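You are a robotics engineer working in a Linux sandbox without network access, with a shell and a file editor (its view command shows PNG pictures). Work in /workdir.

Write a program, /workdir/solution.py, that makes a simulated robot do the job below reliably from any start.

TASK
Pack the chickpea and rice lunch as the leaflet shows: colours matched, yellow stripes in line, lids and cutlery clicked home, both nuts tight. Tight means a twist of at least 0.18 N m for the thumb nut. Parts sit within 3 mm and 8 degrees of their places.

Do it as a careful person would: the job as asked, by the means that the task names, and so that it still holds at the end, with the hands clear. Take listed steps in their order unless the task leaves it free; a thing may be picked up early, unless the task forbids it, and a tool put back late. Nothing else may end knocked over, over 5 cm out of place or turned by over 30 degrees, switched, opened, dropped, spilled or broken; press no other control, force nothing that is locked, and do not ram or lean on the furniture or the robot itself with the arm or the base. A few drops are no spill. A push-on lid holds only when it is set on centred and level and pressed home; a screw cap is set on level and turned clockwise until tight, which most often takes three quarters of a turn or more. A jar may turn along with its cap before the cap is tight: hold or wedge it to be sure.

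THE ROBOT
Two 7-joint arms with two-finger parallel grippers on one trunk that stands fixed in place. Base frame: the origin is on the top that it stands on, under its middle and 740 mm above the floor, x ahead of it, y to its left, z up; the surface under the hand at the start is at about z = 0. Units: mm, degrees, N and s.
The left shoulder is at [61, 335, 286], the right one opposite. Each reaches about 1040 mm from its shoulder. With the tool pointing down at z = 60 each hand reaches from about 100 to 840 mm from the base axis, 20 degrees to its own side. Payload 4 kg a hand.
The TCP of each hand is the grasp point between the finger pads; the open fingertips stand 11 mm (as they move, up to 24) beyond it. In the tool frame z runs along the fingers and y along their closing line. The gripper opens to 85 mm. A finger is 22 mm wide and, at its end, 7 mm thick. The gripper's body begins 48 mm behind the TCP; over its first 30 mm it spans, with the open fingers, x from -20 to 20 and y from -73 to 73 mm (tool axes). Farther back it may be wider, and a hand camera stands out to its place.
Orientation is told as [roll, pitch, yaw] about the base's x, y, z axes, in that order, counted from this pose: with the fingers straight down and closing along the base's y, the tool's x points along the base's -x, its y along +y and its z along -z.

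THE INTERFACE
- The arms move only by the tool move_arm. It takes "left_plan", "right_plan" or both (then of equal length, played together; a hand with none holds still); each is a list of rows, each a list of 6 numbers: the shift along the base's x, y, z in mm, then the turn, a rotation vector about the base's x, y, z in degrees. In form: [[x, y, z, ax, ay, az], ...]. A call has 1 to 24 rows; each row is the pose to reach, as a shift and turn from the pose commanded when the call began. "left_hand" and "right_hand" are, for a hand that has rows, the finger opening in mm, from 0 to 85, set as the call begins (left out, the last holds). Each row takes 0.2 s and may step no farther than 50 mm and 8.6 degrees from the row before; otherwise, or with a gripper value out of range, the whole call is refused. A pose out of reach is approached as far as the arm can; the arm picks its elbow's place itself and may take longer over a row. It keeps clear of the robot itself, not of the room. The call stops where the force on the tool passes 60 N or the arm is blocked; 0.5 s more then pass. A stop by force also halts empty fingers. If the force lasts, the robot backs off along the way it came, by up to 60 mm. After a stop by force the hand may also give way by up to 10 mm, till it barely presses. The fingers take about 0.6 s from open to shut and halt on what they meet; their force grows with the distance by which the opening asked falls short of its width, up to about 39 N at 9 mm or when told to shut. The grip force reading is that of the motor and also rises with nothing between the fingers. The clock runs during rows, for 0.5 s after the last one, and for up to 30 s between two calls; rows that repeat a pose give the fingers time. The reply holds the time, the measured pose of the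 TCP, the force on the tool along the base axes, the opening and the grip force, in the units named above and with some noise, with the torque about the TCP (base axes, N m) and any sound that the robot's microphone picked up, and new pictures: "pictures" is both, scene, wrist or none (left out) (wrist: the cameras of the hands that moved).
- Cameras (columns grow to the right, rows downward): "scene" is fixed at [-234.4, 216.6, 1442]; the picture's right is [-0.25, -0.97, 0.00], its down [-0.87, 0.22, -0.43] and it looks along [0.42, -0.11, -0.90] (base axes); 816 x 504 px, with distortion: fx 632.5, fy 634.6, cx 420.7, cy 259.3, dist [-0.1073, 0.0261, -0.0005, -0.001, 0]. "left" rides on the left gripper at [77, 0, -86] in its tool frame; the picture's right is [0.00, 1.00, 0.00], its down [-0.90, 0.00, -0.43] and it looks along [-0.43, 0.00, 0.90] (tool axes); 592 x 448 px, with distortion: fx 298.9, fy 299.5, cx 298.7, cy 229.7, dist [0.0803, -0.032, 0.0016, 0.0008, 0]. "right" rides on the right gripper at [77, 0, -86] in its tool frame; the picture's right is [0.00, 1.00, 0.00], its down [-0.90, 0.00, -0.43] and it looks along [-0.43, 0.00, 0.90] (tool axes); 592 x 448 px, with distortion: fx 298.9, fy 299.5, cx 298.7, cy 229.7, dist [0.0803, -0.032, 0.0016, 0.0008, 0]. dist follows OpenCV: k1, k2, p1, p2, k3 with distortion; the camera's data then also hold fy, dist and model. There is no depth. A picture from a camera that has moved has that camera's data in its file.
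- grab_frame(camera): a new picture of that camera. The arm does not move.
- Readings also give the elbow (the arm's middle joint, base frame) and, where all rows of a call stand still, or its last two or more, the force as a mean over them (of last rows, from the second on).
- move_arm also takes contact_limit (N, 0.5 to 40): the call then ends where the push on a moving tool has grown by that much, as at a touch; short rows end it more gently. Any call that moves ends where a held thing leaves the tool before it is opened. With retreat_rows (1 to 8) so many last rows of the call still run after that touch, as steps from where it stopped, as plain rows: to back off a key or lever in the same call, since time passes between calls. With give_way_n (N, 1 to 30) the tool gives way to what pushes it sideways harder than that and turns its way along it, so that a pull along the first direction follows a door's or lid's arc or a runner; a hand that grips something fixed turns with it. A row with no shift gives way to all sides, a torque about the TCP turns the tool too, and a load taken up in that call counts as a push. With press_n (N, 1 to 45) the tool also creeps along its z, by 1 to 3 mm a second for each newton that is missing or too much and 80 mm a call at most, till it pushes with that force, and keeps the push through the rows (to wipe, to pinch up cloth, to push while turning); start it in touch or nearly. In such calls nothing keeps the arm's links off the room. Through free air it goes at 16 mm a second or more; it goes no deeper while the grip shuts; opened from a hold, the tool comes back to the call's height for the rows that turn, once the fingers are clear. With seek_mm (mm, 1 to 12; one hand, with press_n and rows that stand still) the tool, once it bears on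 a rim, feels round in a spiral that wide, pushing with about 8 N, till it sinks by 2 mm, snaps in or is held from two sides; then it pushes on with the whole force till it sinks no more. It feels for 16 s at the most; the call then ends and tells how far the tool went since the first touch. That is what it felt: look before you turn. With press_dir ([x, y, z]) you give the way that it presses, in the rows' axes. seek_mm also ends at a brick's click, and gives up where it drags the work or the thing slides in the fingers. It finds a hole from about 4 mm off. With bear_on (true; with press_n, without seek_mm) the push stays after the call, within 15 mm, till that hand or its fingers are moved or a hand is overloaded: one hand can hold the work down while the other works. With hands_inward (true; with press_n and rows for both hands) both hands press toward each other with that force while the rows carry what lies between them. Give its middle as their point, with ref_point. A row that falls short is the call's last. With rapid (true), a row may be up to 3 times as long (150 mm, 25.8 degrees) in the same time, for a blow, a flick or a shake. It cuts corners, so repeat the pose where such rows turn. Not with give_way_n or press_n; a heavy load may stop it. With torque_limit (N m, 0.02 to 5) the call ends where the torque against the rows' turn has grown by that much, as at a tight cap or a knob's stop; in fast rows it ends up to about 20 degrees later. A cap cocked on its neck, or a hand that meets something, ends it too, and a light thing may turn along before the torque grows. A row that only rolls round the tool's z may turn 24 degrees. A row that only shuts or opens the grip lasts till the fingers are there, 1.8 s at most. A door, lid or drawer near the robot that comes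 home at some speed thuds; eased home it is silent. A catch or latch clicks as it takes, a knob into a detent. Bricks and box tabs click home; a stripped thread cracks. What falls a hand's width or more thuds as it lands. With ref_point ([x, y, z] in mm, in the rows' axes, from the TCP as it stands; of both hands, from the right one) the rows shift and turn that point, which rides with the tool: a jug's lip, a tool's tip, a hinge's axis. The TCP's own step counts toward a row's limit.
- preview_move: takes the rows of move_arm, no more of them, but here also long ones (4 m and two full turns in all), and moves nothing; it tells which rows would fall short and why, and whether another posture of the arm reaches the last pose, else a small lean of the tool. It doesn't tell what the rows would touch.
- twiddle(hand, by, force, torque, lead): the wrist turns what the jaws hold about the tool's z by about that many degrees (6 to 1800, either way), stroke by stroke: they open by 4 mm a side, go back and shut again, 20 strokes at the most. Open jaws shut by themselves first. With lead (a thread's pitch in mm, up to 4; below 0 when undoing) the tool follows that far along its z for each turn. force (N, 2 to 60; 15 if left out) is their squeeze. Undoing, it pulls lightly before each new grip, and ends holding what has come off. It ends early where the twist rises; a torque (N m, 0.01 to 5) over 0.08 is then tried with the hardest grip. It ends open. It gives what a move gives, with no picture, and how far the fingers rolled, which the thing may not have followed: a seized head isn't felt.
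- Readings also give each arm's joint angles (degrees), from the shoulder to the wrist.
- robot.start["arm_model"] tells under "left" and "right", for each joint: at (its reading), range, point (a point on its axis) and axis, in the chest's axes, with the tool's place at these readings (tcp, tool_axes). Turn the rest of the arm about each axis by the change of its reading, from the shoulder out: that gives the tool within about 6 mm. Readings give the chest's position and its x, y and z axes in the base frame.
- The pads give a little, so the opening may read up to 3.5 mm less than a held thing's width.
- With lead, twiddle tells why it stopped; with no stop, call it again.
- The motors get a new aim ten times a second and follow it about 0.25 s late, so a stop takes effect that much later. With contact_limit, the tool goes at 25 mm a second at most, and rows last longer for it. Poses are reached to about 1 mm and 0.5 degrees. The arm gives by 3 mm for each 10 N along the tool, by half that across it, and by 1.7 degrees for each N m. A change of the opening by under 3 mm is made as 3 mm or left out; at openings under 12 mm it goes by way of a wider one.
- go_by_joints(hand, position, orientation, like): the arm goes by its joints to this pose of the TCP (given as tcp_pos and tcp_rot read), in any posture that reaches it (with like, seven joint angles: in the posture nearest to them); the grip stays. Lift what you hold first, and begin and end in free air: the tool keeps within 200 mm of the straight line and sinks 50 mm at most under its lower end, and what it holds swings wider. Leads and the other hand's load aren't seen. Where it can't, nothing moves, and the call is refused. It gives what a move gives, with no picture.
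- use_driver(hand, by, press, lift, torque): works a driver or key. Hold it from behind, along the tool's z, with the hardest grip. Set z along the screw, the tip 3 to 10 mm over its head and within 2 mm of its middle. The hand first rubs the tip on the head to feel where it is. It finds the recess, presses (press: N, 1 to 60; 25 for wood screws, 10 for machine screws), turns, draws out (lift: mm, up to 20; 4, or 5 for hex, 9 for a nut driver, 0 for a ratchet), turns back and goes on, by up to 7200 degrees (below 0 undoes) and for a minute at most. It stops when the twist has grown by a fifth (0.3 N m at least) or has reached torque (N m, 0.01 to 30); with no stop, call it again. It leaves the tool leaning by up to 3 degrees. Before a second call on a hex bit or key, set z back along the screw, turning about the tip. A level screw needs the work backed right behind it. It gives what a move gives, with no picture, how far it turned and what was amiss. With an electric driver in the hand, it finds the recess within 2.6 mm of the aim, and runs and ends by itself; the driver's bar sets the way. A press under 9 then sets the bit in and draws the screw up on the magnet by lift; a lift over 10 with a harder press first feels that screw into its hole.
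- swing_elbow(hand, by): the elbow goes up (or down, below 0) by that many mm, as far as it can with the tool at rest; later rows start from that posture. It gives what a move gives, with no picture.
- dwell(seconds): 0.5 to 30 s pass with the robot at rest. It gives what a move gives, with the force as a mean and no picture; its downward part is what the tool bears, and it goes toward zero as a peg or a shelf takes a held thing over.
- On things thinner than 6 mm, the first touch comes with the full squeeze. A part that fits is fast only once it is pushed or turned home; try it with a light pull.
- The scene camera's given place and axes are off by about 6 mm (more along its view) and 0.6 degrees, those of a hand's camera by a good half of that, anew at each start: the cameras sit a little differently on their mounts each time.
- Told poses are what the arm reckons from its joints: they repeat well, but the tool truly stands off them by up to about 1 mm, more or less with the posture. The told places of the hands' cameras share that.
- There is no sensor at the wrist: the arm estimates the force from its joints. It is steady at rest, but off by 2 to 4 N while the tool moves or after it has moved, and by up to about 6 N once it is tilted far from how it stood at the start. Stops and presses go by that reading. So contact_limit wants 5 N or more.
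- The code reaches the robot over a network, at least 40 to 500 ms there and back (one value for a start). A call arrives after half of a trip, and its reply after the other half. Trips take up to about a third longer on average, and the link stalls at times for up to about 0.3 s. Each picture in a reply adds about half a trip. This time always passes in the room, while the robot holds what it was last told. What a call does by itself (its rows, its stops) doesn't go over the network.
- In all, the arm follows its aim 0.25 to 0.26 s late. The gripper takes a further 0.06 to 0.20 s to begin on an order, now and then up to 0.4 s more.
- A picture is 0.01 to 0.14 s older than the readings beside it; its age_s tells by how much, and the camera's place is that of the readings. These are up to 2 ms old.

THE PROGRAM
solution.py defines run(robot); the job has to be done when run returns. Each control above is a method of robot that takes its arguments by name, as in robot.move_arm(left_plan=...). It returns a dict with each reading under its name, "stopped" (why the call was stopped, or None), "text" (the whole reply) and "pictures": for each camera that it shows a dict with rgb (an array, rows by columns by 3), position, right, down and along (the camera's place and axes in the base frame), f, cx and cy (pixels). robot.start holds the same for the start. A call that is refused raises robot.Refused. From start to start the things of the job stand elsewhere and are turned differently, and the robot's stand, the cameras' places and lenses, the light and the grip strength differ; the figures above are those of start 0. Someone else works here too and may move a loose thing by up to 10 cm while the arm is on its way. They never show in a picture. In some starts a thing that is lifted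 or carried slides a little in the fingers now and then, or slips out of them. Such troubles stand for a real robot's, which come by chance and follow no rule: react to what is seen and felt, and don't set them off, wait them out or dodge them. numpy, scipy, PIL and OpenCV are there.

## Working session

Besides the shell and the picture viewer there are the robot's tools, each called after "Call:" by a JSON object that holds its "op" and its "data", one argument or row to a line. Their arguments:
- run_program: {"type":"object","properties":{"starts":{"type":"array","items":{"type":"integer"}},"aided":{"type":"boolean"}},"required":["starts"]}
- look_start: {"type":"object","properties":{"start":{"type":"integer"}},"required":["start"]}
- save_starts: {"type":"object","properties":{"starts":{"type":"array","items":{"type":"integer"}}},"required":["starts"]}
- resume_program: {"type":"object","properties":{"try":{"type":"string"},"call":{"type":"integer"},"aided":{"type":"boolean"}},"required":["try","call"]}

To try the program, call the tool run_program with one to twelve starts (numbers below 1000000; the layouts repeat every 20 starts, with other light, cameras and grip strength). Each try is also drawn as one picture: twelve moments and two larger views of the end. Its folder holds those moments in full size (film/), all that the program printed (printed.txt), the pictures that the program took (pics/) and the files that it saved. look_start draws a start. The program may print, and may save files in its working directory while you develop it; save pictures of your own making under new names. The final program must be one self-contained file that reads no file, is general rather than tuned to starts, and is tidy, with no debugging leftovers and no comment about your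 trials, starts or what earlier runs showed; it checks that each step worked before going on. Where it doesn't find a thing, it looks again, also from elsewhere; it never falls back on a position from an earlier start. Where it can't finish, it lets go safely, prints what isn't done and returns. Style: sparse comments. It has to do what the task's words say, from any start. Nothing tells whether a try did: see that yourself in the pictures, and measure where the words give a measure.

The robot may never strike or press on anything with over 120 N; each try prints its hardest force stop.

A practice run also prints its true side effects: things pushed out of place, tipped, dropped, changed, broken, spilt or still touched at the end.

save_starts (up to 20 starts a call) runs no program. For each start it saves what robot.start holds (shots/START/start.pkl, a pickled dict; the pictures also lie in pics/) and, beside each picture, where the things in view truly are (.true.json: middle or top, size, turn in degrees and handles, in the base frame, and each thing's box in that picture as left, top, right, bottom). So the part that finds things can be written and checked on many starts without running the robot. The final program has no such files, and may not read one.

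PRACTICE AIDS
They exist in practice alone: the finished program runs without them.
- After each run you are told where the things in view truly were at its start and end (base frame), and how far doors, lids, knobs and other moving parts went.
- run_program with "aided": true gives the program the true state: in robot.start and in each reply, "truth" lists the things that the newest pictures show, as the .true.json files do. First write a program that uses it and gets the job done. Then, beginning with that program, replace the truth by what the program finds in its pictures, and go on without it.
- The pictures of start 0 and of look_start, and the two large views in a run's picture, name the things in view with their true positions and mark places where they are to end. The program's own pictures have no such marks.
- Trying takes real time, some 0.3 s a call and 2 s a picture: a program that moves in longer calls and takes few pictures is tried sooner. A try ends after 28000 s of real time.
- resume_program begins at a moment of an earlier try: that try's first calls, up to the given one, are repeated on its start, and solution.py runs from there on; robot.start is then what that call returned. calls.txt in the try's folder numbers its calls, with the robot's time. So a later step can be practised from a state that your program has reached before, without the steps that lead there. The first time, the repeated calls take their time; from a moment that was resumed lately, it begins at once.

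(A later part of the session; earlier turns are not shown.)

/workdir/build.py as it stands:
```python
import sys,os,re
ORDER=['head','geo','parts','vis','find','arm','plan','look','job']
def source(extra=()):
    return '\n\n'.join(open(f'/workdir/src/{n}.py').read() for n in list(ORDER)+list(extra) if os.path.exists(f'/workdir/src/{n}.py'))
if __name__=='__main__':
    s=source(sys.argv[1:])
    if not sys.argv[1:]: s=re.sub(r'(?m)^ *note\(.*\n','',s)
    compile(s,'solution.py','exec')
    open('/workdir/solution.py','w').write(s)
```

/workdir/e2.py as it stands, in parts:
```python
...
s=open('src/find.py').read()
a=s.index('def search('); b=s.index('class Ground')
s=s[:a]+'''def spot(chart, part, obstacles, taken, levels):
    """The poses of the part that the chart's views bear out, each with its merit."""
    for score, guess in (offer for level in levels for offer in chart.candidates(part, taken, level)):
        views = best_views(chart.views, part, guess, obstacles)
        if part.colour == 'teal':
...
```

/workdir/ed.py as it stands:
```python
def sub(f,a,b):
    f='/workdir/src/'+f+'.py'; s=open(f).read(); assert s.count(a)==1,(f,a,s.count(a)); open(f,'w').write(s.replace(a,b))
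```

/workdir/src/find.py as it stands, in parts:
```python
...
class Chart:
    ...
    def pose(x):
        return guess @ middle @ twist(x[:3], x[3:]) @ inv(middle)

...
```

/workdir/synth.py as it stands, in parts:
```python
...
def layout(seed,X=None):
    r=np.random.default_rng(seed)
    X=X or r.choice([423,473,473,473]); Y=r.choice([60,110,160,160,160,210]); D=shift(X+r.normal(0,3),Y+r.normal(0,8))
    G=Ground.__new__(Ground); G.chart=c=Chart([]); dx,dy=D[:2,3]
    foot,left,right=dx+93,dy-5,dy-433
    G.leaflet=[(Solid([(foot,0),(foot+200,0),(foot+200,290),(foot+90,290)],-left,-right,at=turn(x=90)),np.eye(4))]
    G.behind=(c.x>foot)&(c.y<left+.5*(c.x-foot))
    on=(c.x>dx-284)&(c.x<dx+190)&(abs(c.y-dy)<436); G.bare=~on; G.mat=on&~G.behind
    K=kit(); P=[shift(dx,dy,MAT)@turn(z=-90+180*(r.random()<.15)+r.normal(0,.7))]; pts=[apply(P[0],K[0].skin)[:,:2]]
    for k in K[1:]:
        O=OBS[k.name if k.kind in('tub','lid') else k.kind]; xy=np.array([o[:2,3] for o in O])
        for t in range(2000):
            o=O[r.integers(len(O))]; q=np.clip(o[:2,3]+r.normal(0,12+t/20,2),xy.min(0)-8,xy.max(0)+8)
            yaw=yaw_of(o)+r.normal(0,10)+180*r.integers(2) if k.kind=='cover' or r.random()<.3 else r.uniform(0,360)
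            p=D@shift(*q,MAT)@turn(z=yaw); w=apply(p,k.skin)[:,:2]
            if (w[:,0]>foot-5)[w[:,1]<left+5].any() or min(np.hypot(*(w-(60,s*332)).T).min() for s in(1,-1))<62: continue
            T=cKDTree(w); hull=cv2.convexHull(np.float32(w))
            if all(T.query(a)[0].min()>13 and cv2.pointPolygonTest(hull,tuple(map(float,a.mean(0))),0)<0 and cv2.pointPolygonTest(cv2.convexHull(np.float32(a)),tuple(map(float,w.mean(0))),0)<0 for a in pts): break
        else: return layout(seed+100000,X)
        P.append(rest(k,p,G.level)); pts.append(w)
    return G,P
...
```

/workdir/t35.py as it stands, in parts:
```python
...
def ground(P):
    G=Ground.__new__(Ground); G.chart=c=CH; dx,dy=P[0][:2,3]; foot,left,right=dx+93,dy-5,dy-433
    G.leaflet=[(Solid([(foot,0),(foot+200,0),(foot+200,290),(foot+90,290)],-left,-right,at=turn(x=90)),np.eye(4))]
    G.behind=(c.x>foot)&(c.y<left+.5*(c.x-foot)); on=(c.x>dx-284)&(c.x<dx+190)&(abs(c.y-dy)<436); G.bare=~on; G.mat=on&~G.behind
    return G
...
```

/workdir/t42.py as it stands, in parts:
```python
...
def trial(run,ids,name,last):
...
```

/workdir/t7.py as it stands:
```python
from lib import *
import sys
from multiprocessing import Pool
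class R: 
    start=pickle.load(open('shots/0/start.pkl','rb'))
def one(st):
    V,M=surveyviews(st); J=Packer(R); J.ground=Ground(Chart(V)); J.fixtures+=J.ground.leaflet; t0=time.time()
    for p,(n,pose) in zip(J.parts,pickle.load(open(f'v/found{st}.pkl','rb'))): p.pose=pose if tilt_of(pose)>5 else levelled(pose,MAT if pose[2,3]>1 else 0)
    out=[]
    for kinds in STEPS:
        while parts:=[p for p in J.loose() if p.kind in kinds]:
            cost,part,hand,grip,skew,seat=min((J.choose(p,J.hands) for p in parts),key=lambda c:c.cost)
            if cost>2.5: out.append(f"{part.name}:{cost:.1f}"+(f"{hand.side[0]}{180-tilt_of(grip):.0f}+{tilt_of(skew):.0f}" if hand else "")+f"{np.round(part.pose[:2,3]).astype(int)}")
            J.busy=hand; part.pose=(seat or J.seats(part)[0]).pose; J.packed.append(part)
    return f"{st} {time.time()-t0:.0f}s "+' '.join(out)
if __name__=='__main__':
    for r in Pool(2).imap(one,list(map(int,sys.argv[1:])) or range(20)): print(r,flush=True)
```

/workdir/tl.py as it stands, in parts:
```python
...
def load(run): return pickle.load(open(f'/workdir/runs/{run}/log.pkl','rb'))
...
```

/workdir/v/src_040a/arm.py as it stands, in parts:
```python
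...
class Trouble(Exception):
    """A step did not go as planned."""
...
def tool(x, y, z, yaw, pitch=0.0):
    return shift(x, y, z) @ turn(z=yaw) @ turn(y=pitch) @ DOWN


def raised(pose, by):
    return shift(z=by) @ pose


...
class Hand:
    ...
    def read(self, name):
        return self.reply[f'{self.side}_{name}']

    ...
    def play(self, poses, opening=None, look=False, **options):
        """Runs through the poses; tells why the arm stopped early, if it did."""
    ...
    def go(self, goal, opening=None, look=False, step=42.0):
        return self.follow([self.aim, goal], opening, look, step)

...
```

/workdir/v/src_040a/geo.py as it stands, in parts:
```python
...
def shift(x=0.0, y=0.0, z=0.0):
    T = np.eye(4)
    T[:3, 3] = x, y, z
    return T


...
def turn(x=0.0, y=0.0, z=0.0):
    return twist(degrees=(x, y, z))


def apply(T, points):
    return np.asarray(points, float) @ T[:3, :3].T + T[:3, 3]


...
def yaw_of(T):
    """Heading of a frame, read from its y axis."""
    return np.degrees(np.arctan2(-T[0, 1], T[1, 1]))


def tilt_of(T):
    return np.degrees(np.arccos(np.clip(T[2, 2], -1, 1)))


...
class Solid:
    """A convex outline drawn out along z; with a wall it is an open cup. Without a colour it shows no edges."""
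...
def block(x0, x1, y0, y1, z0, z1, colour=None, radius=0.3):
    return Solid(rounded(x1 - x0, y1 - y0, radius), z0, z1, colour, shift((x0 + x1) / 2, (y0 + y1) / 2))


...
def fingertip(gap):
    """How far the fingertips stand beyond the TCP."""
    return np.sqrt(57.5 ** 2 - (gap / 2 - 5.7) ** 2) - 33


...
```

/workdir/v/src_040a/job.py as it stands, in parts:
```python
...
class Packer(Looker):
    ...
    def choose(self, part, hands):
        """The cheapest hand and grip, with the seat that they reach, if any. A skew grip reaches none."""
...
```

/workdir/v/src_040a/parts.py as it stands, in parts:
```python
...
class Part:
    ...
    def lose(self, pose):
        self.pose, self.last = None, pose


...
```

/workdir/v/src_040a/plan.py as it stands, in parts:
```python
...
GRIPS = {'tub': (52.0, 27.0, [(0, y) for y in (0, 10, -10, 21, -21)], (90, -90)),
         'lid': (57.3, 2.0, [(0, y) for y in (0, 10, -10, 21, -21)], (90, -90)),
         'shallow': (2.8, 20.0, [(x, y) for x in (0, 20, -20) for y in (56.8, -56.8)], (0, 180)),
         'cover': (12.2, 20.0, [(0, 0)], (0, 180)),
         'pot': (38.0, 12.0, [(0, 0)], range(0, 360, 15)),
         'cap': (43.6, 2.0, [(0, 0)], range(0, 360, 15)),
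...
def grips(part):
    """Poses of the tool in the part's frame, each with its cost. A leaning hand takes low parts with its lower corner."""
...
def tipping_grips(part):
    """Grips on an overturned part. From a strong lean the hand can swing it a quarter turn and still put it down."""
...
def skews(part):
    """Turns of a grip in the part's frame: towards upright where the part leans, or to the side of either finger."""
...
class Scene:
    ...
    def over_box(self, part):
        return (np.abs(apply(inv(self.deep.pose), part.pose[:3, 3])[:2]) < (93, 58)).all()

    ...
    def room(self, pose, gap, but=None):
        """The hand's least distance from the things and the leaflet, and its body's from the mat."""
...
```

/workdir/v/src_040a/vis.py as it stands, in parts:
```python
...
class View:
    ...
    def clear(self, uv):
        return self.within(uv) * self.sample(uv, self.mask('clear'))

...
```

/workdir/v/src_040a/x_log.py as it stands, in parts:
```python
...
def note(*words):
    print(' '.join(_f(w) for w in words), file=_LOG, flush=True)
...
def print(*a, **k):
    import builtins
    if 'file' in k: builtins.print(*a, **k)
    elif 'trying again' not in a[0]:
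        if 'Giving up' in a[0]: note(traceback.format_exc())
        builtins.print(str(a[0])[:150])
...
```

```bash
cd /workdir && python3 - <<'E'
from ed import sub
sub('plan','''def righted(lie, grip):''','''def square_grips(part, box):
    """Upright grips, square to the walls, on an overturned part in a narrow gap of the box."""
    x, y, z = apply(part.pose, (0, 0, part.height / 2))
    z += max(-3, part.height / 2 - 26) + fingertip(GRIPS[part.kind][0])
    for yaw, along in product(range(0, 360, 90), range(-10, 11)):
        grip = inv(part.pose) @ tool(x, y, z, yaw_of(box.pose) + yaw) @ shift(along)
        if abs(grip[1, 1]) > 0.9:
            yield 5.5 + abs(along) / 20, grip


def righted(lie, grip):''')
sub('job','''        ways = ([np.eye(4)], tipping_grips(part)) if part.tipped else ([np.eye(4), *skews(part)], grips(part))
''','''        ways = [np.eye(4), *skews(part)], grips(part)
        if part.tipped:
            ways = [np.eye(4)], chain(tipping_grips(part), square_grips(part, self.deep) if self.over_box(part) else ())
''')
sub('job','''        if part.tipped:
            grip = tool(0, 0, part.height + 15, yaw_of(grip))
''','''        if part.tipped or self.over_box(part):
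            grip = inv(part.pose) @ raised(tool(*apply(part.pose, (0, 0, part.height)), yaw_of(part.pose @ grip)), 15)
''')
E
cat > t54.py <<'E'
from t42 import *
for run,name in (('039_start12','blue cap'),('039_start15','green cap'),('039_start17','blue cap'),('039_start11','yellow pot'),('038_start14','yellow cap'),('037_start10','green cap'),('037_start8','blue pot')):
    L=open(f'runs/{run}/log.txt').read().split('\n')
    I=[k for k,l in enumerate(L) if l.startswith('located '+name)]
    d=max(k for k,l in enumerate(L) if l.startswith('##### DROP'))
    I=[i for i in I if i>d][:2]
    for i in I:
        k=int([l for l in L[:i] if l.startswith('  view')][-1].split()[1])
        import io,contextlib
        with contextlib.redirect_stdout(io.StringIO()): J,V,part=trial(run,[k-1,k],name,(473,160,100))
        if part.pose is None: print(run,'none'); continue
        J.fixtures+=J.ground.leaflet
        t=time.time(); c=J.choose(part,J.hands); t=time.time()-t
        w=GRIPS[part.kind][0]
        R_=[(round(min(J.room(part.pose@g,w+12,part),9),1),round(min(J.room(part.pose@g,w+8,part),9),1),round(min(J.room(part.pose@g,w,part),9),1)) for _,g in square_grips(part,J.deep)]
        print(run,part.lie[:3,2].round(),apply(inv(J.deep.pose)@part.pose,(0,0,part.height/2)),round(yaw_of(inv(J.deep.pose)@part.pose)),round(tilt_of(part.pose)),c.cost,c.hand and c.hand.side,round(t,1),max(R_,default=None),max(R_,key=lambda r:r[1],default=None))
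E
export OMP_NUM_THREADS=1 OPENBLAS_NUM_THREADS=1; python3 t54.py
```

```text
039_start12 [1. 0. 0.] [-71.33  15.3   87.91] -168 3 7.482030039335195 left 0.7 (np.float64(3.3), np.float64(4.7), np.float64(4.7)) (np.float64(3.3), np.float64(4.7), np.float64(4.7))
039_start12 [0. 0. 1.] [-64.62   3.96  68.9 ] 92 1 inf None 2.4 (np.float64(-3.0), np.float64(-4.3), np.float64(-4.0)) (np.float64(-3.0), np.float64(-4.3), np.float64(-4.0))
039_start15 [1. 0. 0.] [-80.47  14.83  86.7 ] -171 1 7.328261602928885 left 1.0 (np.float64(3.2), np.float64(3.8), np.float64(4.3)) (np.float64(3.2), np.float64(3.8), np.float64(4.3))
039_start15 [1. 0. 0.] [-67.84  20.04  84.66] -172 3 inf None 0.9 (np.float64(-1.6), np.float64(0.2), np.float64(3.7)) (np.float64(-1.6), np.float64(0.2), np.float64(3.5))
039_start17 [1. 0. 0.] [-77.84   8.4   86.92] 165 13 7.312771376093634 left 0.6 (np.float64(3.2), np.float64(3.2), np.float64(3.2)) (np.float64(3.2), np.float64(3.2), np.float64(3.2))
039_start17 [1. 0. 0.] [-78.08 -15.89  86.63] 162 1 7.598695911182562 left 0.6 (np.float64(2.4), np.float64(3.9), np.float64(3.9)) (np.float64(2.4), np.float64(3.9), np.float64(3.9))
039_start11 [1. 0. 0.] [70.44 -5.38 80.82] -179 6 5.965815127579693 left 0.7 (np.float64(7.6), np.float64(6.9), np.float64(5.8)) (np.float64(7.3), np.float64(6.9), np.float64(5.8))
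039_start11 [1. 0. 0.] [68.8  -3.   78.58] 177 6 6.283575481460711 left 0.9 (np.float64(5.4), np.float64(4.7), np.float64(3.6)) (np.float64(5.4), np.float64(4.7), np.float64(3.6))
038_start14 [1. 0. 0.] [77.9   0.49 86.63] 170 13 7.287956480234932 left 1.0 (np.float64(3.2), np.float64(3.2), np.float64(3.2)) (np.float64(3.2), np.float64(3.2), np.float64(3.2))
038_start14 [1. 0. 0.] [73.94 10.15 86.82] 169 2 7.5014874088232215 left 1.0 (np.float64(3.2), np.float64(3.2), np.float64(3.2)) (np.float64(3.0), np.float64(3.4), np.float64(3.4))
037_start10 [0. 0. 1.] [ -1.68 -33.73  71.11] -90 4 inf None 2.6 (np.float64(-1.2), np.float64(-3.2), np.float64(-3.0)) (np.float64(-3.0), np.float64(-2.7), np.float64(-3.9))
037_start10 [0. 0. 1.] [ -1.61 -34.17  69.84] -88 2 inf None 2.8 (np.float64(-1.1), np.float64(-3.1), np.float64(-3.2)) (np.float64(-2.6), np.float64(-2.6), np.float64(-4.0))
037_start8 [ 0.  0. -1.] [-68.37  32.66  81.56] 89 4 inf None 2.4 (np.float64(0.4), np.float64(-1.6), np.float64(-2.4)) (np.float64(0.4), np.float64(-1.6), np.float64(-2.4))
037_start8 [0. 0. 1.] [-69.23  31.48  77.72] 90 9 inf None 3.6 (np.float64(1.2), np.float64(-0.8), np.float64(-3.2)) (np.float64(1.2), np.float64(-0.8), np.float64(-3.2))
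```

```bash
cd /workdir && python3 - <<'E'
import json,glob,numpy as np,cv2
def bp(st,uv,z):
    c=json.load(open(sorted(glob.glob(f'shots/{st}/**/*scene.json',recursive=True))[0]))
    K=np.array([[c['f'],0,c['cx']],[0,c['fy'],c['cy']],[0,0,1.]])
    x,y=cv2.undistortPoints(np.array([[uv]],float),K,np.array(c['dist'],float))[0,0]
    d=x*np.array(c['right'])+y*np.array(c['down'])+np.array(c['along']); p=np.array(c['position'])
    return np.round(p+d*(z-p[2])/d[2])
print('19 table far corners',bp(19,(345,57),0),bp(19,(700,217),0),'skirting',bp(19,(265,105),-740),bp(19,(100,12),-740))
print('0 table far corner',bp(0,(165,195),0),'skirting',bp(0,(170,322),-740),bp(0,(5,357),-740))
E
grep -h '^  view' runs/03[0-4]_*/log.txt runs/028_*/log.txt | tr -d '[' | awk '{print $6}' | sort -n | tail -3
cat > src/x_drop.py <<'E'
_P4 = Packer
class Packer(_P4):
    def pack(s):
        s.r = r = np.random.default_rng(int(abs(s.robot.start['left_tcp_pos'][1]) * 10) + 5)
        s.drops = ['tub', 'pot', 'cap', 'cap']
        super().pack()
    def install(s, parts):
        if parts[0].kind == 'cover': raise SystemError('enough')
        super().install(parts)
    def check_hold(s, hand, view):
        part = hand.load
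        if part.kind in s.drops and s.r.uniform() < 0.6:
            s.drops.remove(part.kind)
            hand.go(shift(*s.r.normal(0, 12, 2), 10) @ hand.aim @ turn(y=s.r.uniform(-20, 20)))
            hand.load = None; part.lose(hand.pose @ hand.hold); hand.play([hand.aim] * 3, 85)
            note('##### DROP', part.name, part.last)
            raise Trouble('dropped on purpose')
        return super().check_hold(hand, view)
E
python3 build.py x_log x_drop && cp -r src v/src_041
```

```text
19 table far corners [746. 551.   0.] [ 758. -522.    0.] skirting [ 826. 1151. -740.] [ 909. 2264. -740.]
0 table far corner [791. 667.   0.] skirting [ 758.  922. -740.] [ 771. 1554. -740.]
648.0
654.6
660.8
```

```bash
cd /workdir && for d in runs/0[23]*_start*; do [ -f $d/log.txt ] && grep '^  view' $d/log.txt | tr -d '[]' | awk -v d=$d '$6>605{print d,$2,$5,$6,$7,$8,$9,$10}'; done | sort -k4 -n -r | head -14
```

```text
runs/036_start7 194 left 703.6 546.9 139.4 y89.9 t6.5
runs/033_start14 101 left 660.8 428.6 160.1 y-55.8 t0.1
runs/030_start102 60 left 654.6 385.0 160.3 y-81.7 t0.1
runs/030_start102 62 left 648.0 429.8 50.4 y-81.8 t0.1
runs/030_start102 63 left 647.9 429.8 50.3 y-81.7 t0.1
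runs/030_start102 61 left 646.7 440.0 110.2 y-81.7 t0.1
runs/038_start13 328 left 638.5 432.5 142.6 y76.3 t3.3
runs/033_start14 104 left 635.0 467.8 51.0 y-55.8 t0.1
runs/033_start14 103 left 634.9 467.8 50.7 y-55.8 t0.1
runs/033_start14 102 left 629.7 475.0 109.8 y-55.8 t0.2
runs/038_start13 330 left 624.7 388.3 269.9 y-104.5 t0.1
runs/038_start13 329 left 624.7 389.2 270.1 y115.3 t0.3
runs/037_start2 198 left 621.9 449.0 140.9 y74.5 t1.8
runs/027_start69 69 left 617.8 489.7 110.8 y167.0 t0.7
```

```bash
cd /workdir && python3 - <<'E'
from ed import sub
sub('find','''    """The mat, the bare table and the leaflet, as the first survey shows them."""''','''    """The mat, the bare table and the leaflet with the wall behind it, as the first survey shows them."""''')
sub('find',"self.leaflet, self.behind = [], np.zeros","self.backdrop, self.behind = [], np.zeros")
sub('find','''            self.leaflet = [(Solid(profile, -left, -right, at=turn(x=90)), np.eye(4))]
''','''            self.backdrop = [(Solid(profile, -left, -right, at=turn(x=90)), np.eye(4)),
                             (block(0, 300, -1200, 1200, 0, 900), shift(foot + 192))]
''')
sub('look',"self.fixtures += self.ground.leaflet","self.fixtures += self.ground.backdrop")
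sub('plan','''"""The hand's least distance from the things and the leaflet, and its body's from the mat."""''','''"""The hand's least distance from the things and the fixtures, and its body's from the mat."""''')
sub('plan',"keep above the things and off the leaflet;","keep above the things and off the fixtures;")
E
sed -i 's/ground\.leaflet/ground.backdrop/g; s/G\.leaflet/G.backdrop/g' synth.py t7.py t5*.py src/x_*.py; grep -n 'leaflet' src/*.py | cut -c1-140
export OMP_NUM_THREADS=1 OPENBLAS_NUM_THREADS=1; python3 t52.py 6 11 && python3 build.py x_log x_drop && rm -rf v/src_041 && cp -r src v/src_041
```

```text
src/find.py:166:    """The mat, the bare table and the leaflet with the wall behind it, as the first survey shows them."""
src/head.py:1:"""Packs the chickpea and rice lunch box in the order of its leaflet."""
src/plan.py:99:        """The places that the leaflet allows for the part."""
src/x_resume.py:6:    g.leaflet = [(Solid(*_S['leaf'], at=turn(x=90)), np.eye(4))]; self.fixtures += g.leaflet
6 ok rows 1855 {'counter': (40, (221, 692, 114)), 'sheet': (72, (221, 692, 114)), 'carton': (36, (306, -716, 342))} HIT yellow cap/[5] ['travel', 'travel', 'inspect'] right -8 [ 604 -108  374] y-173 t0; HIT blue cap/[5] ['travel', 'travel', 'fetch'] right -8 [ 604 -104  374] y174 t0; down nut; HIT fork/[5] ['travel 59s
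11 ok rows 1842 {'counter': (55, (214, 571, 112)), 'sheet': (114, (214, 571, 112)), 'carton': (36, (306, -716, 342))}  47s
```

```bash
cd /workdir && python3 - <<'E'
from ed import sub
sub('arm','''        count = len(line) - 1
''','''        count, ahead = len(line) - 1, np.maximum(np.cos(np.radians(line[:, 1])), 0.01)
        line[:, 0] = np.minimum(line[:, 0], max(480, a[0] * ahead[0], b[0] * ahead[-1]) / ahead)
''')
sub('arm','''"""Round the shoulder to the goal, no higher than it takes for each pose to be clear.
''','''"""Round the shoulder to the goal, on an arc flattened in front, no higher than it takes to be clear.
''')
E
export OMP_NUM_THREADS=1 OPENBLAS_NUM_THREADS=1; python3 t52.py 6 11 4 17 && python3 build.py x_log x_drop && rm -rf v/src_041 && cp -r src v/src_041
```

```text
6 ok rows 1852 {'counter': (40, (221, 692, 114)), 'sheet': (72, (221, 692, 114)), 'carton': (36, (306, -716, 342))} down nut 61s
11 ok rows 1843 {'counter': (55, (214, 571, 112)), 'sheet': (114, (214, 571, 112)), 'carton': (36, (306, -716, 342))}  48s
4 ok rows 1660 {'counter': (102, (266, 632, 164)), 'sheet': (115, (260, 750, 380)), 'carton': (36, (306, -716, 342))} down nut 54s
17 ok rows 1725 {'counter': (90, (269, 633, 114)), 'sheet': (115, (260, 750, 380)), 'carton': (35, (501, -633, 341))} down nut 51s
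```

Call:
{"op": "run_program", "data": {
  "starts": [0,6,11,12,14,15,17,18,19]
}}

```text
start 0: the program ran to its end; ended at 2065 s after 914 calls; force stops 0; side effects: none; picture: runs/041_start0/film.png
truly, at the start (base frame, mm): deep lunch tier middle [473.0, 60.0, 70.0], turned -90.0 degrees; rice tub middle [333.0, 495.0, 29.0], turned -30.0 degrees; chickpea tub middle [536.0, 249.0, 29.0], turned 96.0 degrees; shallow lunch tier middle [535.0, 394.0, 28.0], turned -166.0 degrees; cilantro pot middle [380.0, -239.0, 21.0], turned 98.0 degrees; lemon pot middle [321.0, -27.0, 21.0], turned 116.0 degrees; yogurt pot middle [369.0, -338.0, 21.0], turned -103.0 degrees; chili pot middle [375.0, 99.0, 21.0], turned 12.0 degrees; lunch box cover middle [475.0, -240.0, 24.0], turned -90.0 degrees; rice tub lid middle [202.0, 119.0, 12.0], turned 46.0 degrees; chickpea tub lid middle [218.0, 320.0, 12.0], turned -121.0 degrees; green pot cap middle [276.0, -160.0, 12.0], turned 37.0 degrees; yellow pot cap middle [178.0, -234.0, 10.0], turned 119.0 degrees; blue pot cap middle [281.0, -397.0, 9.0], turned 151.0 degrees; orange pot cap middle [183.0, -133.0, 10.0], turned -23.0 degrees; lunch spoon middle [210.0, -7.0, 12.0], turned 165.0 degrees
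truly, at the end (base frame, mm): deep lunch tier middle [473.0, 60.0, 70.0], turned -90.0 degrees; shallow lunch tier middle [474.0, 60.0, 90.0], turned -90.0 degrees; cilantro pot middle [448.0, 104.0, 87.0], turned 97.0 degrees; lemon pot middle [449.0, 14.0, 87.0], turned 123.0 degrees; yogurt pot middle [500.0, 104.0, 87.0], turned 103.0 degrees; chili pot middle [500.0, 15.0, 87.0], turned 2.0 degrees; lunch box cover middle [475.0, -240.0, 24.0], turned -90.0 degrees; green pot cap middle [448.0, 104.0, 100.0], turned -122.0 degrees; yellow pot cap middle [449.0, 14.0, 100.0], turned -146.0 degrees; blue pot cap middle [500.0, 104.0, 100.0], turned -45.0 degrees; orange pot cap middle [500.0, 15.0, 100.0], turned 26.0 degrees; lunch spoon middle [210.0, -7.0, 12.0], turned 165.0 degrees; lunch fork middle [350.0, 262.0, 12.0], turned 92.0 degrees; thumb nut middle [497.0, -85.0, 14.0], turned 92.0 degrees; thumb nut middle [181.0, 236.0, 8.0], turned 141.0 degrees; address label middle [220.0, -692.0, 75.0], turned -90.0 degrees
Giving up: enough.
Not done: the cover is not packed; the spoon is not packed; the fork is not packed; the nut is not packed; the nut is not packed.

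start 6: the program ran to its end; ended at 677 s after 274 calls; force stops 0; side effects: none; picture: runs/041_start6/film.png
truly, at the start (base frame, mm): deep lunch tier middle [415.0, 217.0, 70.0], turned -90.0 degrees; rice tub middle [227.0, 659.0, 29.0], turned 19.0 degrees; chickpea tub middle [249.0, 518.0, 29.0], turned -88.0 degrees; shallow lunch tier middle [463.0, 485.0, 28.0], turned 19.0 degrees; cilantro pot middle [152.0, -253.0, 15.0], turned -8.0 degrees; lemon pot middle [147.0, 2.0, 21.0], turned 77.0 degrees; yogurt pot middle [288.0, -73.0, 21.0], turned -11.0 degrees; chili pot middle [280.0, -15.0, 21.0], turned -90.0 degrees; lunch box cover middle [414.0, -83.0, 24.0], turned -90.0 degrees; rice tub lid middle [248.0, 343.0, 12.0], turned -92.0 degrees; chickpea tub lid middle [248.0, 431.0, 12.0], turned -92.0 degrees; green pot cap middle [216.0, -13.0, 12.0], turned -125.0 degrees; yellow pot cap middle [137.0, -158.0, 12.0], turned 69.0 degrees; blue pot cap middle [141.0, 212.0, 12.0], turned 166.0 degrees; orange pot cap middle [256.0, 92.0, 12.0], turned 22.0 degrees; lunch spoon middle [196.0, 199.0, 12.0], turned -90.0 degrees
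truly, at the end (base frame, mm): deep lunch tier middle [415.0, 217.0, 70.0], turned -90.0 degrees; rice tub middle [438.0, 260.0, 66.0], turned -81.0 degrees; chickpea tub middle [249.0, 518.0, 29.0], turned -88.0 degrees; shallow lunch tier middle [463.0, 485.0, 28.0], turned 19.0 degrees; cilantro pot middle [152.0, -253.0, 15.0], turned -8.0 degrees; lemon pot middle [147.0, 2.0, 21.0], turned 77.0 degrees; yogurt pot middle [288.0, -73.0, 21.0], turned -11.0 degrees; chili pot middle [280.0, -15.0, 21.0], turned -90.0 degrees; lunch box cover middle [414.0, -83.0, 24.0], turned -90.0 degrees; rice tub lid middle [248.0, 343.0, 12.0], turned -92.0 degrees; chickpea tub lid middle [248.0, 431.0, 12.0], turned -92.0 degrees; green pot cap middle [216.0, -13.0, 12.0], turned -125.0 degrees; yellow pot cap middle [137.0, -158.0, 12.0], turned 69.0 degrees; blue pot cap middle [141.0, 212.0, 12.0], turned 166.0 degrees; orange pot cap middle [256.0, 92.0, 12.0], turned 22.0 degrees; lunch spoon middle [196.0, 199.0, 12.0], turned -90.0 degrees
Giving up: the white tub is nowhere to be seen.
Not done: the shallow is not packed; the cover is not packed; the white lid is not packed; the red lid is not packed; the white tub is not packed; the

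start 11: the program ran to its end; ended at 1160 s after 568 calls; force stops 0; side effects: none; picture: runs/041_start11/film.png
truly, at the start (base frame, mm): deep lunch tier middle [423.0, 110.0, 70.0], turned -90.0 degrees; rice tub middle [201.0, 534.0, 29.0], turned -22.0 degrees; chickpea tub middle [255.0, 410.0, 29.0], turned -88.0 degrees; shallow lunch tier middle [444.0, 365.0, 28.0], turned 98.0 degrees; cilantro pot middle [235.0, -309.0, 21.0], turned 8.0 degrees; lemon pot middle [247.0, -206.0, 21.0], turned 122.0 degrees; yogurt pot middle [313.0, -246.0, 21.0], turned -30.0 degrees; chili pot middle [129.0, 46.0, 19.0], turned 96.0 degrees; lunch box cover middle [425.0, -190.0, 24.0], turned -90.0 degrees; rice tub lid middle [294.0, 229.0, 12.0], turned 75.0 degrees; chickpea tub lid middle [255.0, 323.0, 12.0], turned -92.0 degrees; green pot cap middle [143.0, -302.0, 12.0], turned 1.0 degrees; yellow pot cap middle [177.0, -216.0, 12.0], turned 111.0 degrees; blue pot cap middle [275.0, 137.0, 12.0], turned 110.0 degrees; orange pot cap middle [137.0, -132.0, 11.0], turned -14.0 degrees; lunch spoon middle [133.0, 196.0, 10.0], turned -102.0 degrees
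truly, at the end (base frame, mm): deep lunch tier middle [425.0, 109.0, 70.0], turned -90.0 degrees; shallow lunch tier middle [425.0, 109.0, 90.0], turned -90.0 degrees; cilantro pot middle [400.0, 154.0, 87.0], turned 5.0 degrees; lemon pot middle [400.0, 65.0, 87.0], turned 149.0 degrees; yogurt pot middle [451.0, 155.0, 87.0], turned 117.0 degrees; chili pot middle [452.0, 64.0, 87.0], turned -39.0 degrees; lunch box cover middle [425.0, -190.0, 24.0], turned -90.0 degrees; green pot cap middle [400.0, 154.0, 100.0], turned -29.0 degrees; yellow pot cap middle [400.0, 65.0, 100.0], turned 165.0 degrees; blue pot cap middle [451.0, 155.0, 100.0], turned 96.0 degrees; orange pot cap middle [452.0, 64.0, 100.0], turned 18.0 degrees; lunch spoon middle [133.0, 196.0, 10.0], turned -102.0 degrees; lunch fork middle [143.0, -35.0, 12.0], turned 147.0 degrees; thumb nut middle [285.0, -102.0, 14.0], turned -115.0 degrees; thumb nut middle [393.0, -43.0, 14.0], turned -108.0 degrees; address label middle [170.0, -642.0, 75.0], turned -90.0 degrees
Giving up: enough.
Not done: the cover is not packed; the spoon is not packed; the fork is not packed; the nut is not packed; the nut is not packed.

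start 12: the program ran to its end; ended at 1886 s after 861 calls; force stops 0; side effects: none; picture: runs/041_start12/film.png
truly, at the start (base frame, mm): deep lunch tier middle [473.0, 160.0, 70.0], turned -90.0 degrees; rice tub middle [253.0, 623.0, 27.0], turned 75.0 degrees; chickpea tub middle [172.0, 220.0, 27.0], turned 8.0 degrees; shallow lunch tier middle [521.0, 399.0, 28.0], turned 3.0 degrees; cilantro pot middle [384.0, -171.0, 21.0], turned 178.0 degrees; lemon pot middle [363.0, -229.0, 21.0], turned -60.0 degrees; yogurt pot middle [297.0, -296.0, 18.0], turned 81.0 degrees; chili pot middle [373.0, 71.0, 21.0], turned 7.0 degrees; lunch box cover middle [481.0, -178.0, 24.0], turned 89.0 degrees; rice tub lid middle [278.0, 499.0, 12.0], turned -88.0 degrees; chickpea tub lid middle [266.0, 392.0, 12.0], turned -4.0 degrees; green pot cap middle [198.0, 15.0, 12.0], turned -59.0 degrees; yellow pot cap middle [188.0, -298.0, 9.0], turned -16.0 degrees; blue pot cap middle [205.0, -73.0, 12.0], turned -142.0 degrees; orange pot cap middle [176.0, -164.0, 9.0], turned -51.0 degrees; lunch spoon middle [211.0, 100.0, 12.0], turned 5.0 degrees
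truly, at the end (base frame, mm): deep lunch tier middle [473.0, 160.0, 70.0], turned -90.0 degrees; shallow lunch tier middle [473.0, 160.0, 90.0], turned -90.0 degrees; cilantro pot middle [447.0, 205.0, 87.0], turned -50.0 degrees; lemon pot middle [448.0, 115.0, 87.0], turned -80.0 degrees; yogurt pot middle [499.0, 205.0, 87.0], turned 128.0 degrees; chili pot middle [498.0, 114.0, 87.0], turned 6.0 degrees; lunch box cover middle [481.0, -178.0, 24.0], turned 89.0 degrees; green pot cap middle [447.0, 205.0, 100.0], turned 148.0 degrees; yellow pot cap middle [507.0, 375.0, 27.0], turned -150.0 degrees; blue pot cap middle [499.0, 205.0, 100.0], turned 7.0 degrees; orange pot cap middle [454.0, 161.0, 78.0], turned 76.0 degrees; lunch spoon middle [211.0, 100.0, 12.0], turned 5.0 degrees; lunch fork middle [315.0, 141.0, 12.0], turned -90.0 degrees; thumb nut middle [192.0, 435.0, 14.0], turned -71.0 degrees; thumb nut middle [358.0, -42.0, 14.0], turned -4.0 degrees; address label middle [220.0, -592.0, 75.0], turned -90.0 degrees
Giving up: the orange cap could not be packed.
Not done: the cover is not packed; the orange cap is not packed; the yellow cap is not packed; the spoon is not packed; the fork is not packed; the nu

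start 14: the program ran to its end; ended at 1888 s after 865 calls; force stops 0; side effects: none; picture: runs/041_start14/film.png
truly, at the start (base frame, mm): deep lunch tier middle [473.0, 160.0, 70.0], turned -90.0 degrees; rice tub middle [236.0, 559.0, 29.0], turned -35.0 degrees; chickpea tub middle [305.0, 460.0, 29.0], turned -88.0 degrees; shallow lunch tier middle [495.0, 427.0, 28.0], turned -55.0 degrees; cilantro pot middle [184.0, -125.0, 20.0], turned 49.0 degrees; lemon pot middle [207.0, 104.0, 21.0], turned -1.0 degrees; yogurt pot middle [255.0, -204.0, 21.0], turned 137.0 degrees; chili pot middle [474.0, -71.0, 21.0], turned 41.0 degrees; lunch box cover middle [446.0, -247.0, 24.0], turned 75.0 degrees; rice tub lid middle [187.0, 249.0, 11.0], turned -13.0 degrees; chickpea tub lid middle [305.0, 373.0, 12.0], turned -92.0 degrees; green pot cap middle [187.0, -262.0, 10.0], turned -81.0 degrees; yellow pot cap middle [194.0, -7.0, 12.0], turned -160.0 degrees; blue pot cap middle [381.0, -18.0, 12.0], turned -120.0 degrees; orange pot cap middle [301.0, -293.0, 9.0], turned 133.0 degrees; lunch spoon middle [255.0, 246.0, 12.0], turned -91.0 degrees
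truly, at the end (base frame, mm): deep lunch tier middle [473.0, 160.0, 70.0], turned -90.0 degrees; shallow lunch tier middle [474.0, 160.0, 90.0], turned -90.0 degrees; cilantro pot middle [449.0, 205.0, 87.0], turned 62.0 degrees; lemon pot middle [448.0, 116.0, 87.0], turned -11.0 degrees; yogurt pot middle [501.0, 204.0, 87.0], turned -76.0 degrees; chili pot middle [501.0, 114.0, 87.0], turned 15.0 degrees; lunch box cover middle [446.0, -247.0, 24.0], turned 75.0 degrees; green pot cap middle [449.0, 205.0, 100.0], turned -96.0 degrees; yellow pot cap middle [448.0, 116.0, 100.0], turned 139.0 degrees; blue pot cap middle [501.0, 204.0, 100.0], turned 14.0 degrees; orange pot cap middle [501.0, 114.0, 100.0], turned -136.0 degrees; lunch spoon middle [255.0, 246.0, 12.0], turned -91.0 degrees; lunch fork middle [315.0, 141.0, 12.0], turned -90.0 degrees; thumb nut middle [182.0, 345.0, 10.0], turned 27.0 degrees; thumb nut middle [339.0, 303.0, 14.0], turned -21.0 degrees; address label middle [220.0, -592.0, 75.0], turned -90.0 degrees
Giving up: enough.
Not done: the cover is not packed; the spoon is not packed; the fork is not packed; the nut is not packed; the nut is not packed.

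start 15: the program ran to its end; ended at 1872 s after 801 calls; force stops 0; side effects: none; picture: runs/041_start15/film.png
truly, at the start (base frame, mm): deep lunch tier middle [473.0, 60.0, 70.0], turned -90.0 degrees; rice tub middle [355.0, 444.0, 29.0], turned -164.0 degrees; chickpea tub middle [186.0, 138.0, 29.0], turned -170.0 degrees; shallow lunch tier middle [475.0, 360.0, 28.0], turned -90.0 degrees; cilantro pot middle [373.0, -270.0, 21.0], turned 8.0 degrees; lemon pot middle [292.0, -390.0, 19.0], turned -171.0 degrees; yogurt pot middle [368.0, -370.0, 21.0], turned -150.0 degrees; chili pot middle [194.0, -394.0, 18.0], turned 97.0 degrees; lunch box cover middle [475.0, -240.0, 24.0], turned -90.0 degrees; rice tub lid middle [338.0, 176.0, 12.0], turned -70.0 degrees; chickpea tub lid middle [305.0, 273.0, 12.0], turned -92.0 degrees; green pot cap middle [193.0, -76.0, 12.0], turned -87.0 degrees; yellow pot cap middle [175.0, -260.0, 9.0], turned 5.0 degrees; blue pot cap middle [268.0, -160.0, 12.0], turned -125.0 degrees; orange pot cap middle [186.0, -183.0, 11.0], turned 109.0 degrees; lunch spoon middle [319.0, 20.0, 12.0], turned 173.0 degrees
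truly, at the end (base frame, mm): deep lunch tier middle [473.0, 60.0, 70.0], turned -90.0 degrees; shallow lunch tier middle [472.0, 60.0, 90.0], turned -90.0 degrees; cilantro pot middle [349.0, 171.0, 25.0], turned 175.0 degrees; lemon pot middle [447.0, 15.0, 87.0], turned 118.0 degrees; yogurt pot middle [499.0, 105.0, 87.0], turned 145.0 degrees; chili pot middle [499.0, 15.0, 87.0], turned -29.0 degrees; lunch box cover middle [475.0, -240.0, 24.0], turned -90.0 degrees; green pot cap middle [457.0, -714.0, 6.0], turned 97.0 degrees; yellow pot cap middle [175.0, -260.0, 9.0], turned 5.0 degrees; blue pot cap middle [491.0, 274.0, 12.0], turned -141.0 degrees; orange pot cap middle [186.0, -183.0, 11.0], turned 109.0 degrees; lunch spoon middle [319.0, 20.0, 12.0], turned 173.0 degrees; lunch fork middle [573.0, 258.0, 12.0], turned -96.0 degrees; thumb nut middle [194.0, 31.0, 14.0], turned -46.0 degrees; thumb nut middle [292.0, -101.0, 14.0], turned -10.0 degrees; address label middle [220.0, -692.0, 75.0], turned -90.0 degrees
Giving up: the orange cap could not be packed.
Not done: the cover is not packed; the orange cap is not packed; the blue cap is not packed; the yellow cap is not packed; the green cap is not packed

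start 17: the program ran to its end; ended at 1805 s after 791 calls; force stops 0; side effects: none; picture: runs/041_start17/film.png
truly, at the start (base frame, mm): deep lunch tier middle [463.0, 182.0, 70.0], turned -88.0 degrees; rice tub middle [267.0, 606.0, 29.0], turned -4.0 degrees; chickpea tub middle [287.0, 477.0, 29.0], turned -86.0 degrees; shallow lunch tier middle [463.0, 520.0, 28.0], turned 90.0 degrees; cilantro pot middle [358.0, -200.0, 21.0], turned 16.0 degrees; lemon pot middle [239.0, 102.0, 21.0], turned -30.0 degrees; yogurt pot middle [414.0, -304.0, 15.0], turned 140.0 degrees; chili pot middle [178.0, -55.0, 19.0], turned 79.0 degrees; lunch box cover middle [473.0, -118.0, 24.0], turned -88.0 degrees; rice tub lid middle [292.0, 302.0, 12.0], turned -90.0 degrees; chickpea tub lid middle [290.0, 390.0, 12.0], turned -90.0 degrees; green pot cap middle [255.0, 21.0, 12.0], turned -88.0 degrees; yellow pot cap middle [271.0, -243.0, 12.0], turned 25.0 degrees; blue pot cap middle [251.0, -139.0, 12.0], turned -1.0 degrees; orange pot cap middle [323.0, -51.0, 12.0], turned -113.0 degrees; lunch spoon middle [189.0, 188.0, 12.0], turned -144.0 degrees
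truly, at the end (base frame, mm): deep lunch tier middle [464.0, 182.0, 70.0], turned -88.0 degrees; shallow lunch tier middle [464.0, 182.0, 90.0], turned -88.0 degrees; cilantro pot middle [438.0, 225.0, 87.0], turned 162.0 degrees; lemon pot middle [440.0, 136.0, 87.0], turned -26.0 degrees; yogurt pot middle [490.0, 228.0, 87.0], turned -86.0 degrees; chili pot middle [491.0, 137.0, 87.0], turned 142.0 degrees; lunch box cover middle [473.0, -118.0, 24.0], turned -88.0 degrees; green pot cap middle [255.0, 21.0, 12.0], turned -88.0 degrees; yellow pot cap middle [484.0, 184.0, 81.0], turned -113.0 degrees; blue pot cap middle [251.0, -139.0, 12.0], turned -1.0 degrees; orange pot cap middle [323.0, -51.0, 12.0], turned -113.0 degrees; lunch spoon middle [189.0, 188.0, 12.0], turned -144.0 degrees; lunch fork middle [330.0, 131.0, 12.0], turned 100.0 degrees; thumb nut middle [177.0, 400.0, 14.0], turned -71.0 degrees; thumb nut middle [190.0, 40.0, 14.0], turned -51.0 degrees; address label middle [220.0, -592.0, 75.0], turned -90.0 degrees
Giving up: the orange cap could not be packed.
Not done: the cover is not packed; the orange cap is not packed; the blue cap is not packed; the yellow cap is not packed; the green cap is not packed

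start 18: the program ran to its end; ended at 2170 s after 1055 calls; force stops 0; side effects: none; picture: runs/041_start18/film.png
truly, at the start (base frame, mm): deep lunch tier middle [473.0, 160.0, 70.0], turned -90.0 degrees; rice tub middle [240.0, 617.0, 27.0], turned 60.0 degrees; chickpea tub middle [305.0, 460.0, 29.0], turned -88.0 degrees; shallow lunch tier middle [522.0, 476.0, 28.0], turned -38.0 degrees; cilantro pot middle [194.0, 35.0, 21.0], turned 165.0 degrees; lemon pot middle [380.0, 53.0, 21.0], turned -174.0 degrees; yogurt pot middle [210.0, -305.0, 15.0], turned -145.0 degrees; chili pot middle [175.0, -71.0, 18.0], turned -108.0 degrees; lunch box cover middle [475.0, -140.0, 24.0], turned -90.0 degrees; rice tub lid middle [325.0, 289.0, 12.0], turned 70.0 degrees; chickpea tub lid middle [179.0, 337.0, 11.0], turned 64.0 degrees; green pot cap middle [257.0, 30.0, 12.0], turned -99.0 degrees; yellow pot cap middle [295.0, -296.0, 9.0], turned 168.0 degrees; blue pot cap middle [181.0, 152.0, 10.0], turned -130.0 degrees; orange pot cap middle [370.0, -192.0, 12.0], turned 80.0 degrees; lunch spoon middle [255.0, 141.0, 12.0], turned -90.0 degrees
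truly, at the end (base frame, mm): deep lunch tier middle [473.0, 160.0, 70.0], turned -90.0 degrees; shallow lunch tier middle [474.0, 161.0, 90.0], turned -90.0 degrees; cilantro pot middle [449.0, 206.0, 87.0], turned -51.0 degrees; lemon pot middle [449.0, 115.0, 87.0], turned -63.0 degrees; yogurt pot middle [501.0, 206.0, 87.0], turned -175.0 degrees; chili pot middle [501.0, 115.0, 87.0], turned -55.0 degrees; lunch box cover middle [475.0, -140.0, 24.0], turned -90.0 degrees; green pot cap middle [449.0, 206.0, 100.0], turned 53.0 degrees; yellow pot cap middle [449.0, 115.0, 100.0], turned -158.0 degrees; blue pot cap middle [501.0, 206.0, 100.0], turned 67.0 degrees; orange pot cap middle [566.0, 118.0, 27.0], turned 79.0 degrees; lunch spoon middle [255.0, 141.0, 12.0], turned -90.0 degrees; lunch fork middle [315.0, 141.0, 12.0], turned -90.0 degrees; thumb nut middle [181.0, 91.0, 10.0], turned 155.0 degrees; thumb nut middle [388.0, -96.0, 14.0], turned -82.0 degrees; address label middle [220.0, -593.0, 75.0], turned -90.0 degrees
Giving up: the orange cap could not be packed.
Not done: the cover is not packed; the orange cap is not packed; the spoon is not packed; the fork is not packed; the nut is not packed; the nut is no

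start 19: the program ran to its end; ended at 2026 s after 986 calls; force stops 0; side effects: none; picture: runs/041_start19/film.png
truly, at the start (base frame, mm): deep lunch tier middle [468.0, 100.0, 70.0], turned -90.0 degrees; rice tub middle [341.0, 503.0, 29.0], turned -136.0 degrees; chickpea tub middle [172.0, 501.0, 28.0], turned -162.0 degrees; shallow lunch tier middle [540.0, 391.0, 28.0], turned 46.0 degrees; cilantro pot middle [192.0, -48.0, 21.0], turned -46.0 degrees; lemon pot middle [261.0, -196.0, 21.0], turned 137.0 degrees; yogurt pot middle [181.0, -170.0, 20.0], turned 1.0 degrees; chili pot middle [344.0, -286.0, 21.0], turned 130.0 degrees; lunch box cover middle [473.0, -200.0, 24.0], turned -90.0 degrees; rice tub lid middle [304.0, 187.0, 12.0], turned 168.0 degrees; chickpea tub lid middle [179.0, 184.0, 11.0], turned 3.0 degrees; green pot cap middle [180.0, -394.0, 6.0], turned 94.0 degrees; yellow pot cap middle [270.0, -276.0, 12.0], turned 55.0 degrees; blue pot cap middle [293.0, -70.0, 12.0], turned 115.0 degrees; orange pot cap middle [331.0, -203.0, 12.0], turned 95.0 degrees; lunch spoon middle [210.0, 52.0, 12.0], turned 19.0 degrees
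truly, at the end (base frame, mm): deep lunch tier middle [469.0, 100.0, 70.0], turned -90.0 degrees; shallow lunch tier middle [468.0, 99.0, 90.0], turned -89.0 degrees; cilantro pot middle [442.0, 143.0, 87.0], turned 164.0 degrees; lemon pot middle [443.0, 53.0, 87.0], turned -69.0 degrees; yogurt pot middle [493.0, 144.0, 87.0], turned 118.0 degrees; chili pot middle [494.0, 53.0, 87.0], turned 166.0 degrees; lunch box cover middle [473.0, -200.0, 24.0], turned -90.0 degrees; green pot cap middle [180.0, -394.0, 6.0], turned 94.0 degrees; yellow pot cap middle [306.0, 198.0, 12.0], turned -168.0 degrees; blue pot cap middle [293.0, -70.0, 12.0], turned 115.0 degrees; orange pot cap middle [284.0, 126.0, 12.0], turned 108.0 degrees; lunch spoon middle [210.0, 52.0, 12.0], turned 19.0 degrees; lunch fork middle [246.0, 322.0, 12.0], turned 11.0 degrees; thumb nut middle [567.0, 208.0, 14.0], turned -142.0 degrees; thumb nut middle [356.0, 327.0, 14.0], turned -116.0 degrees; address label middle [220.0, -692.0, 75.0], turned -90.0 degrees
Giving up: the orange cap could not be packed.
Not done: the cover is not packed; the orange cap is not packed; the blue cap is not packed; the yellow cap is not packed; the green cap is not packed
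```

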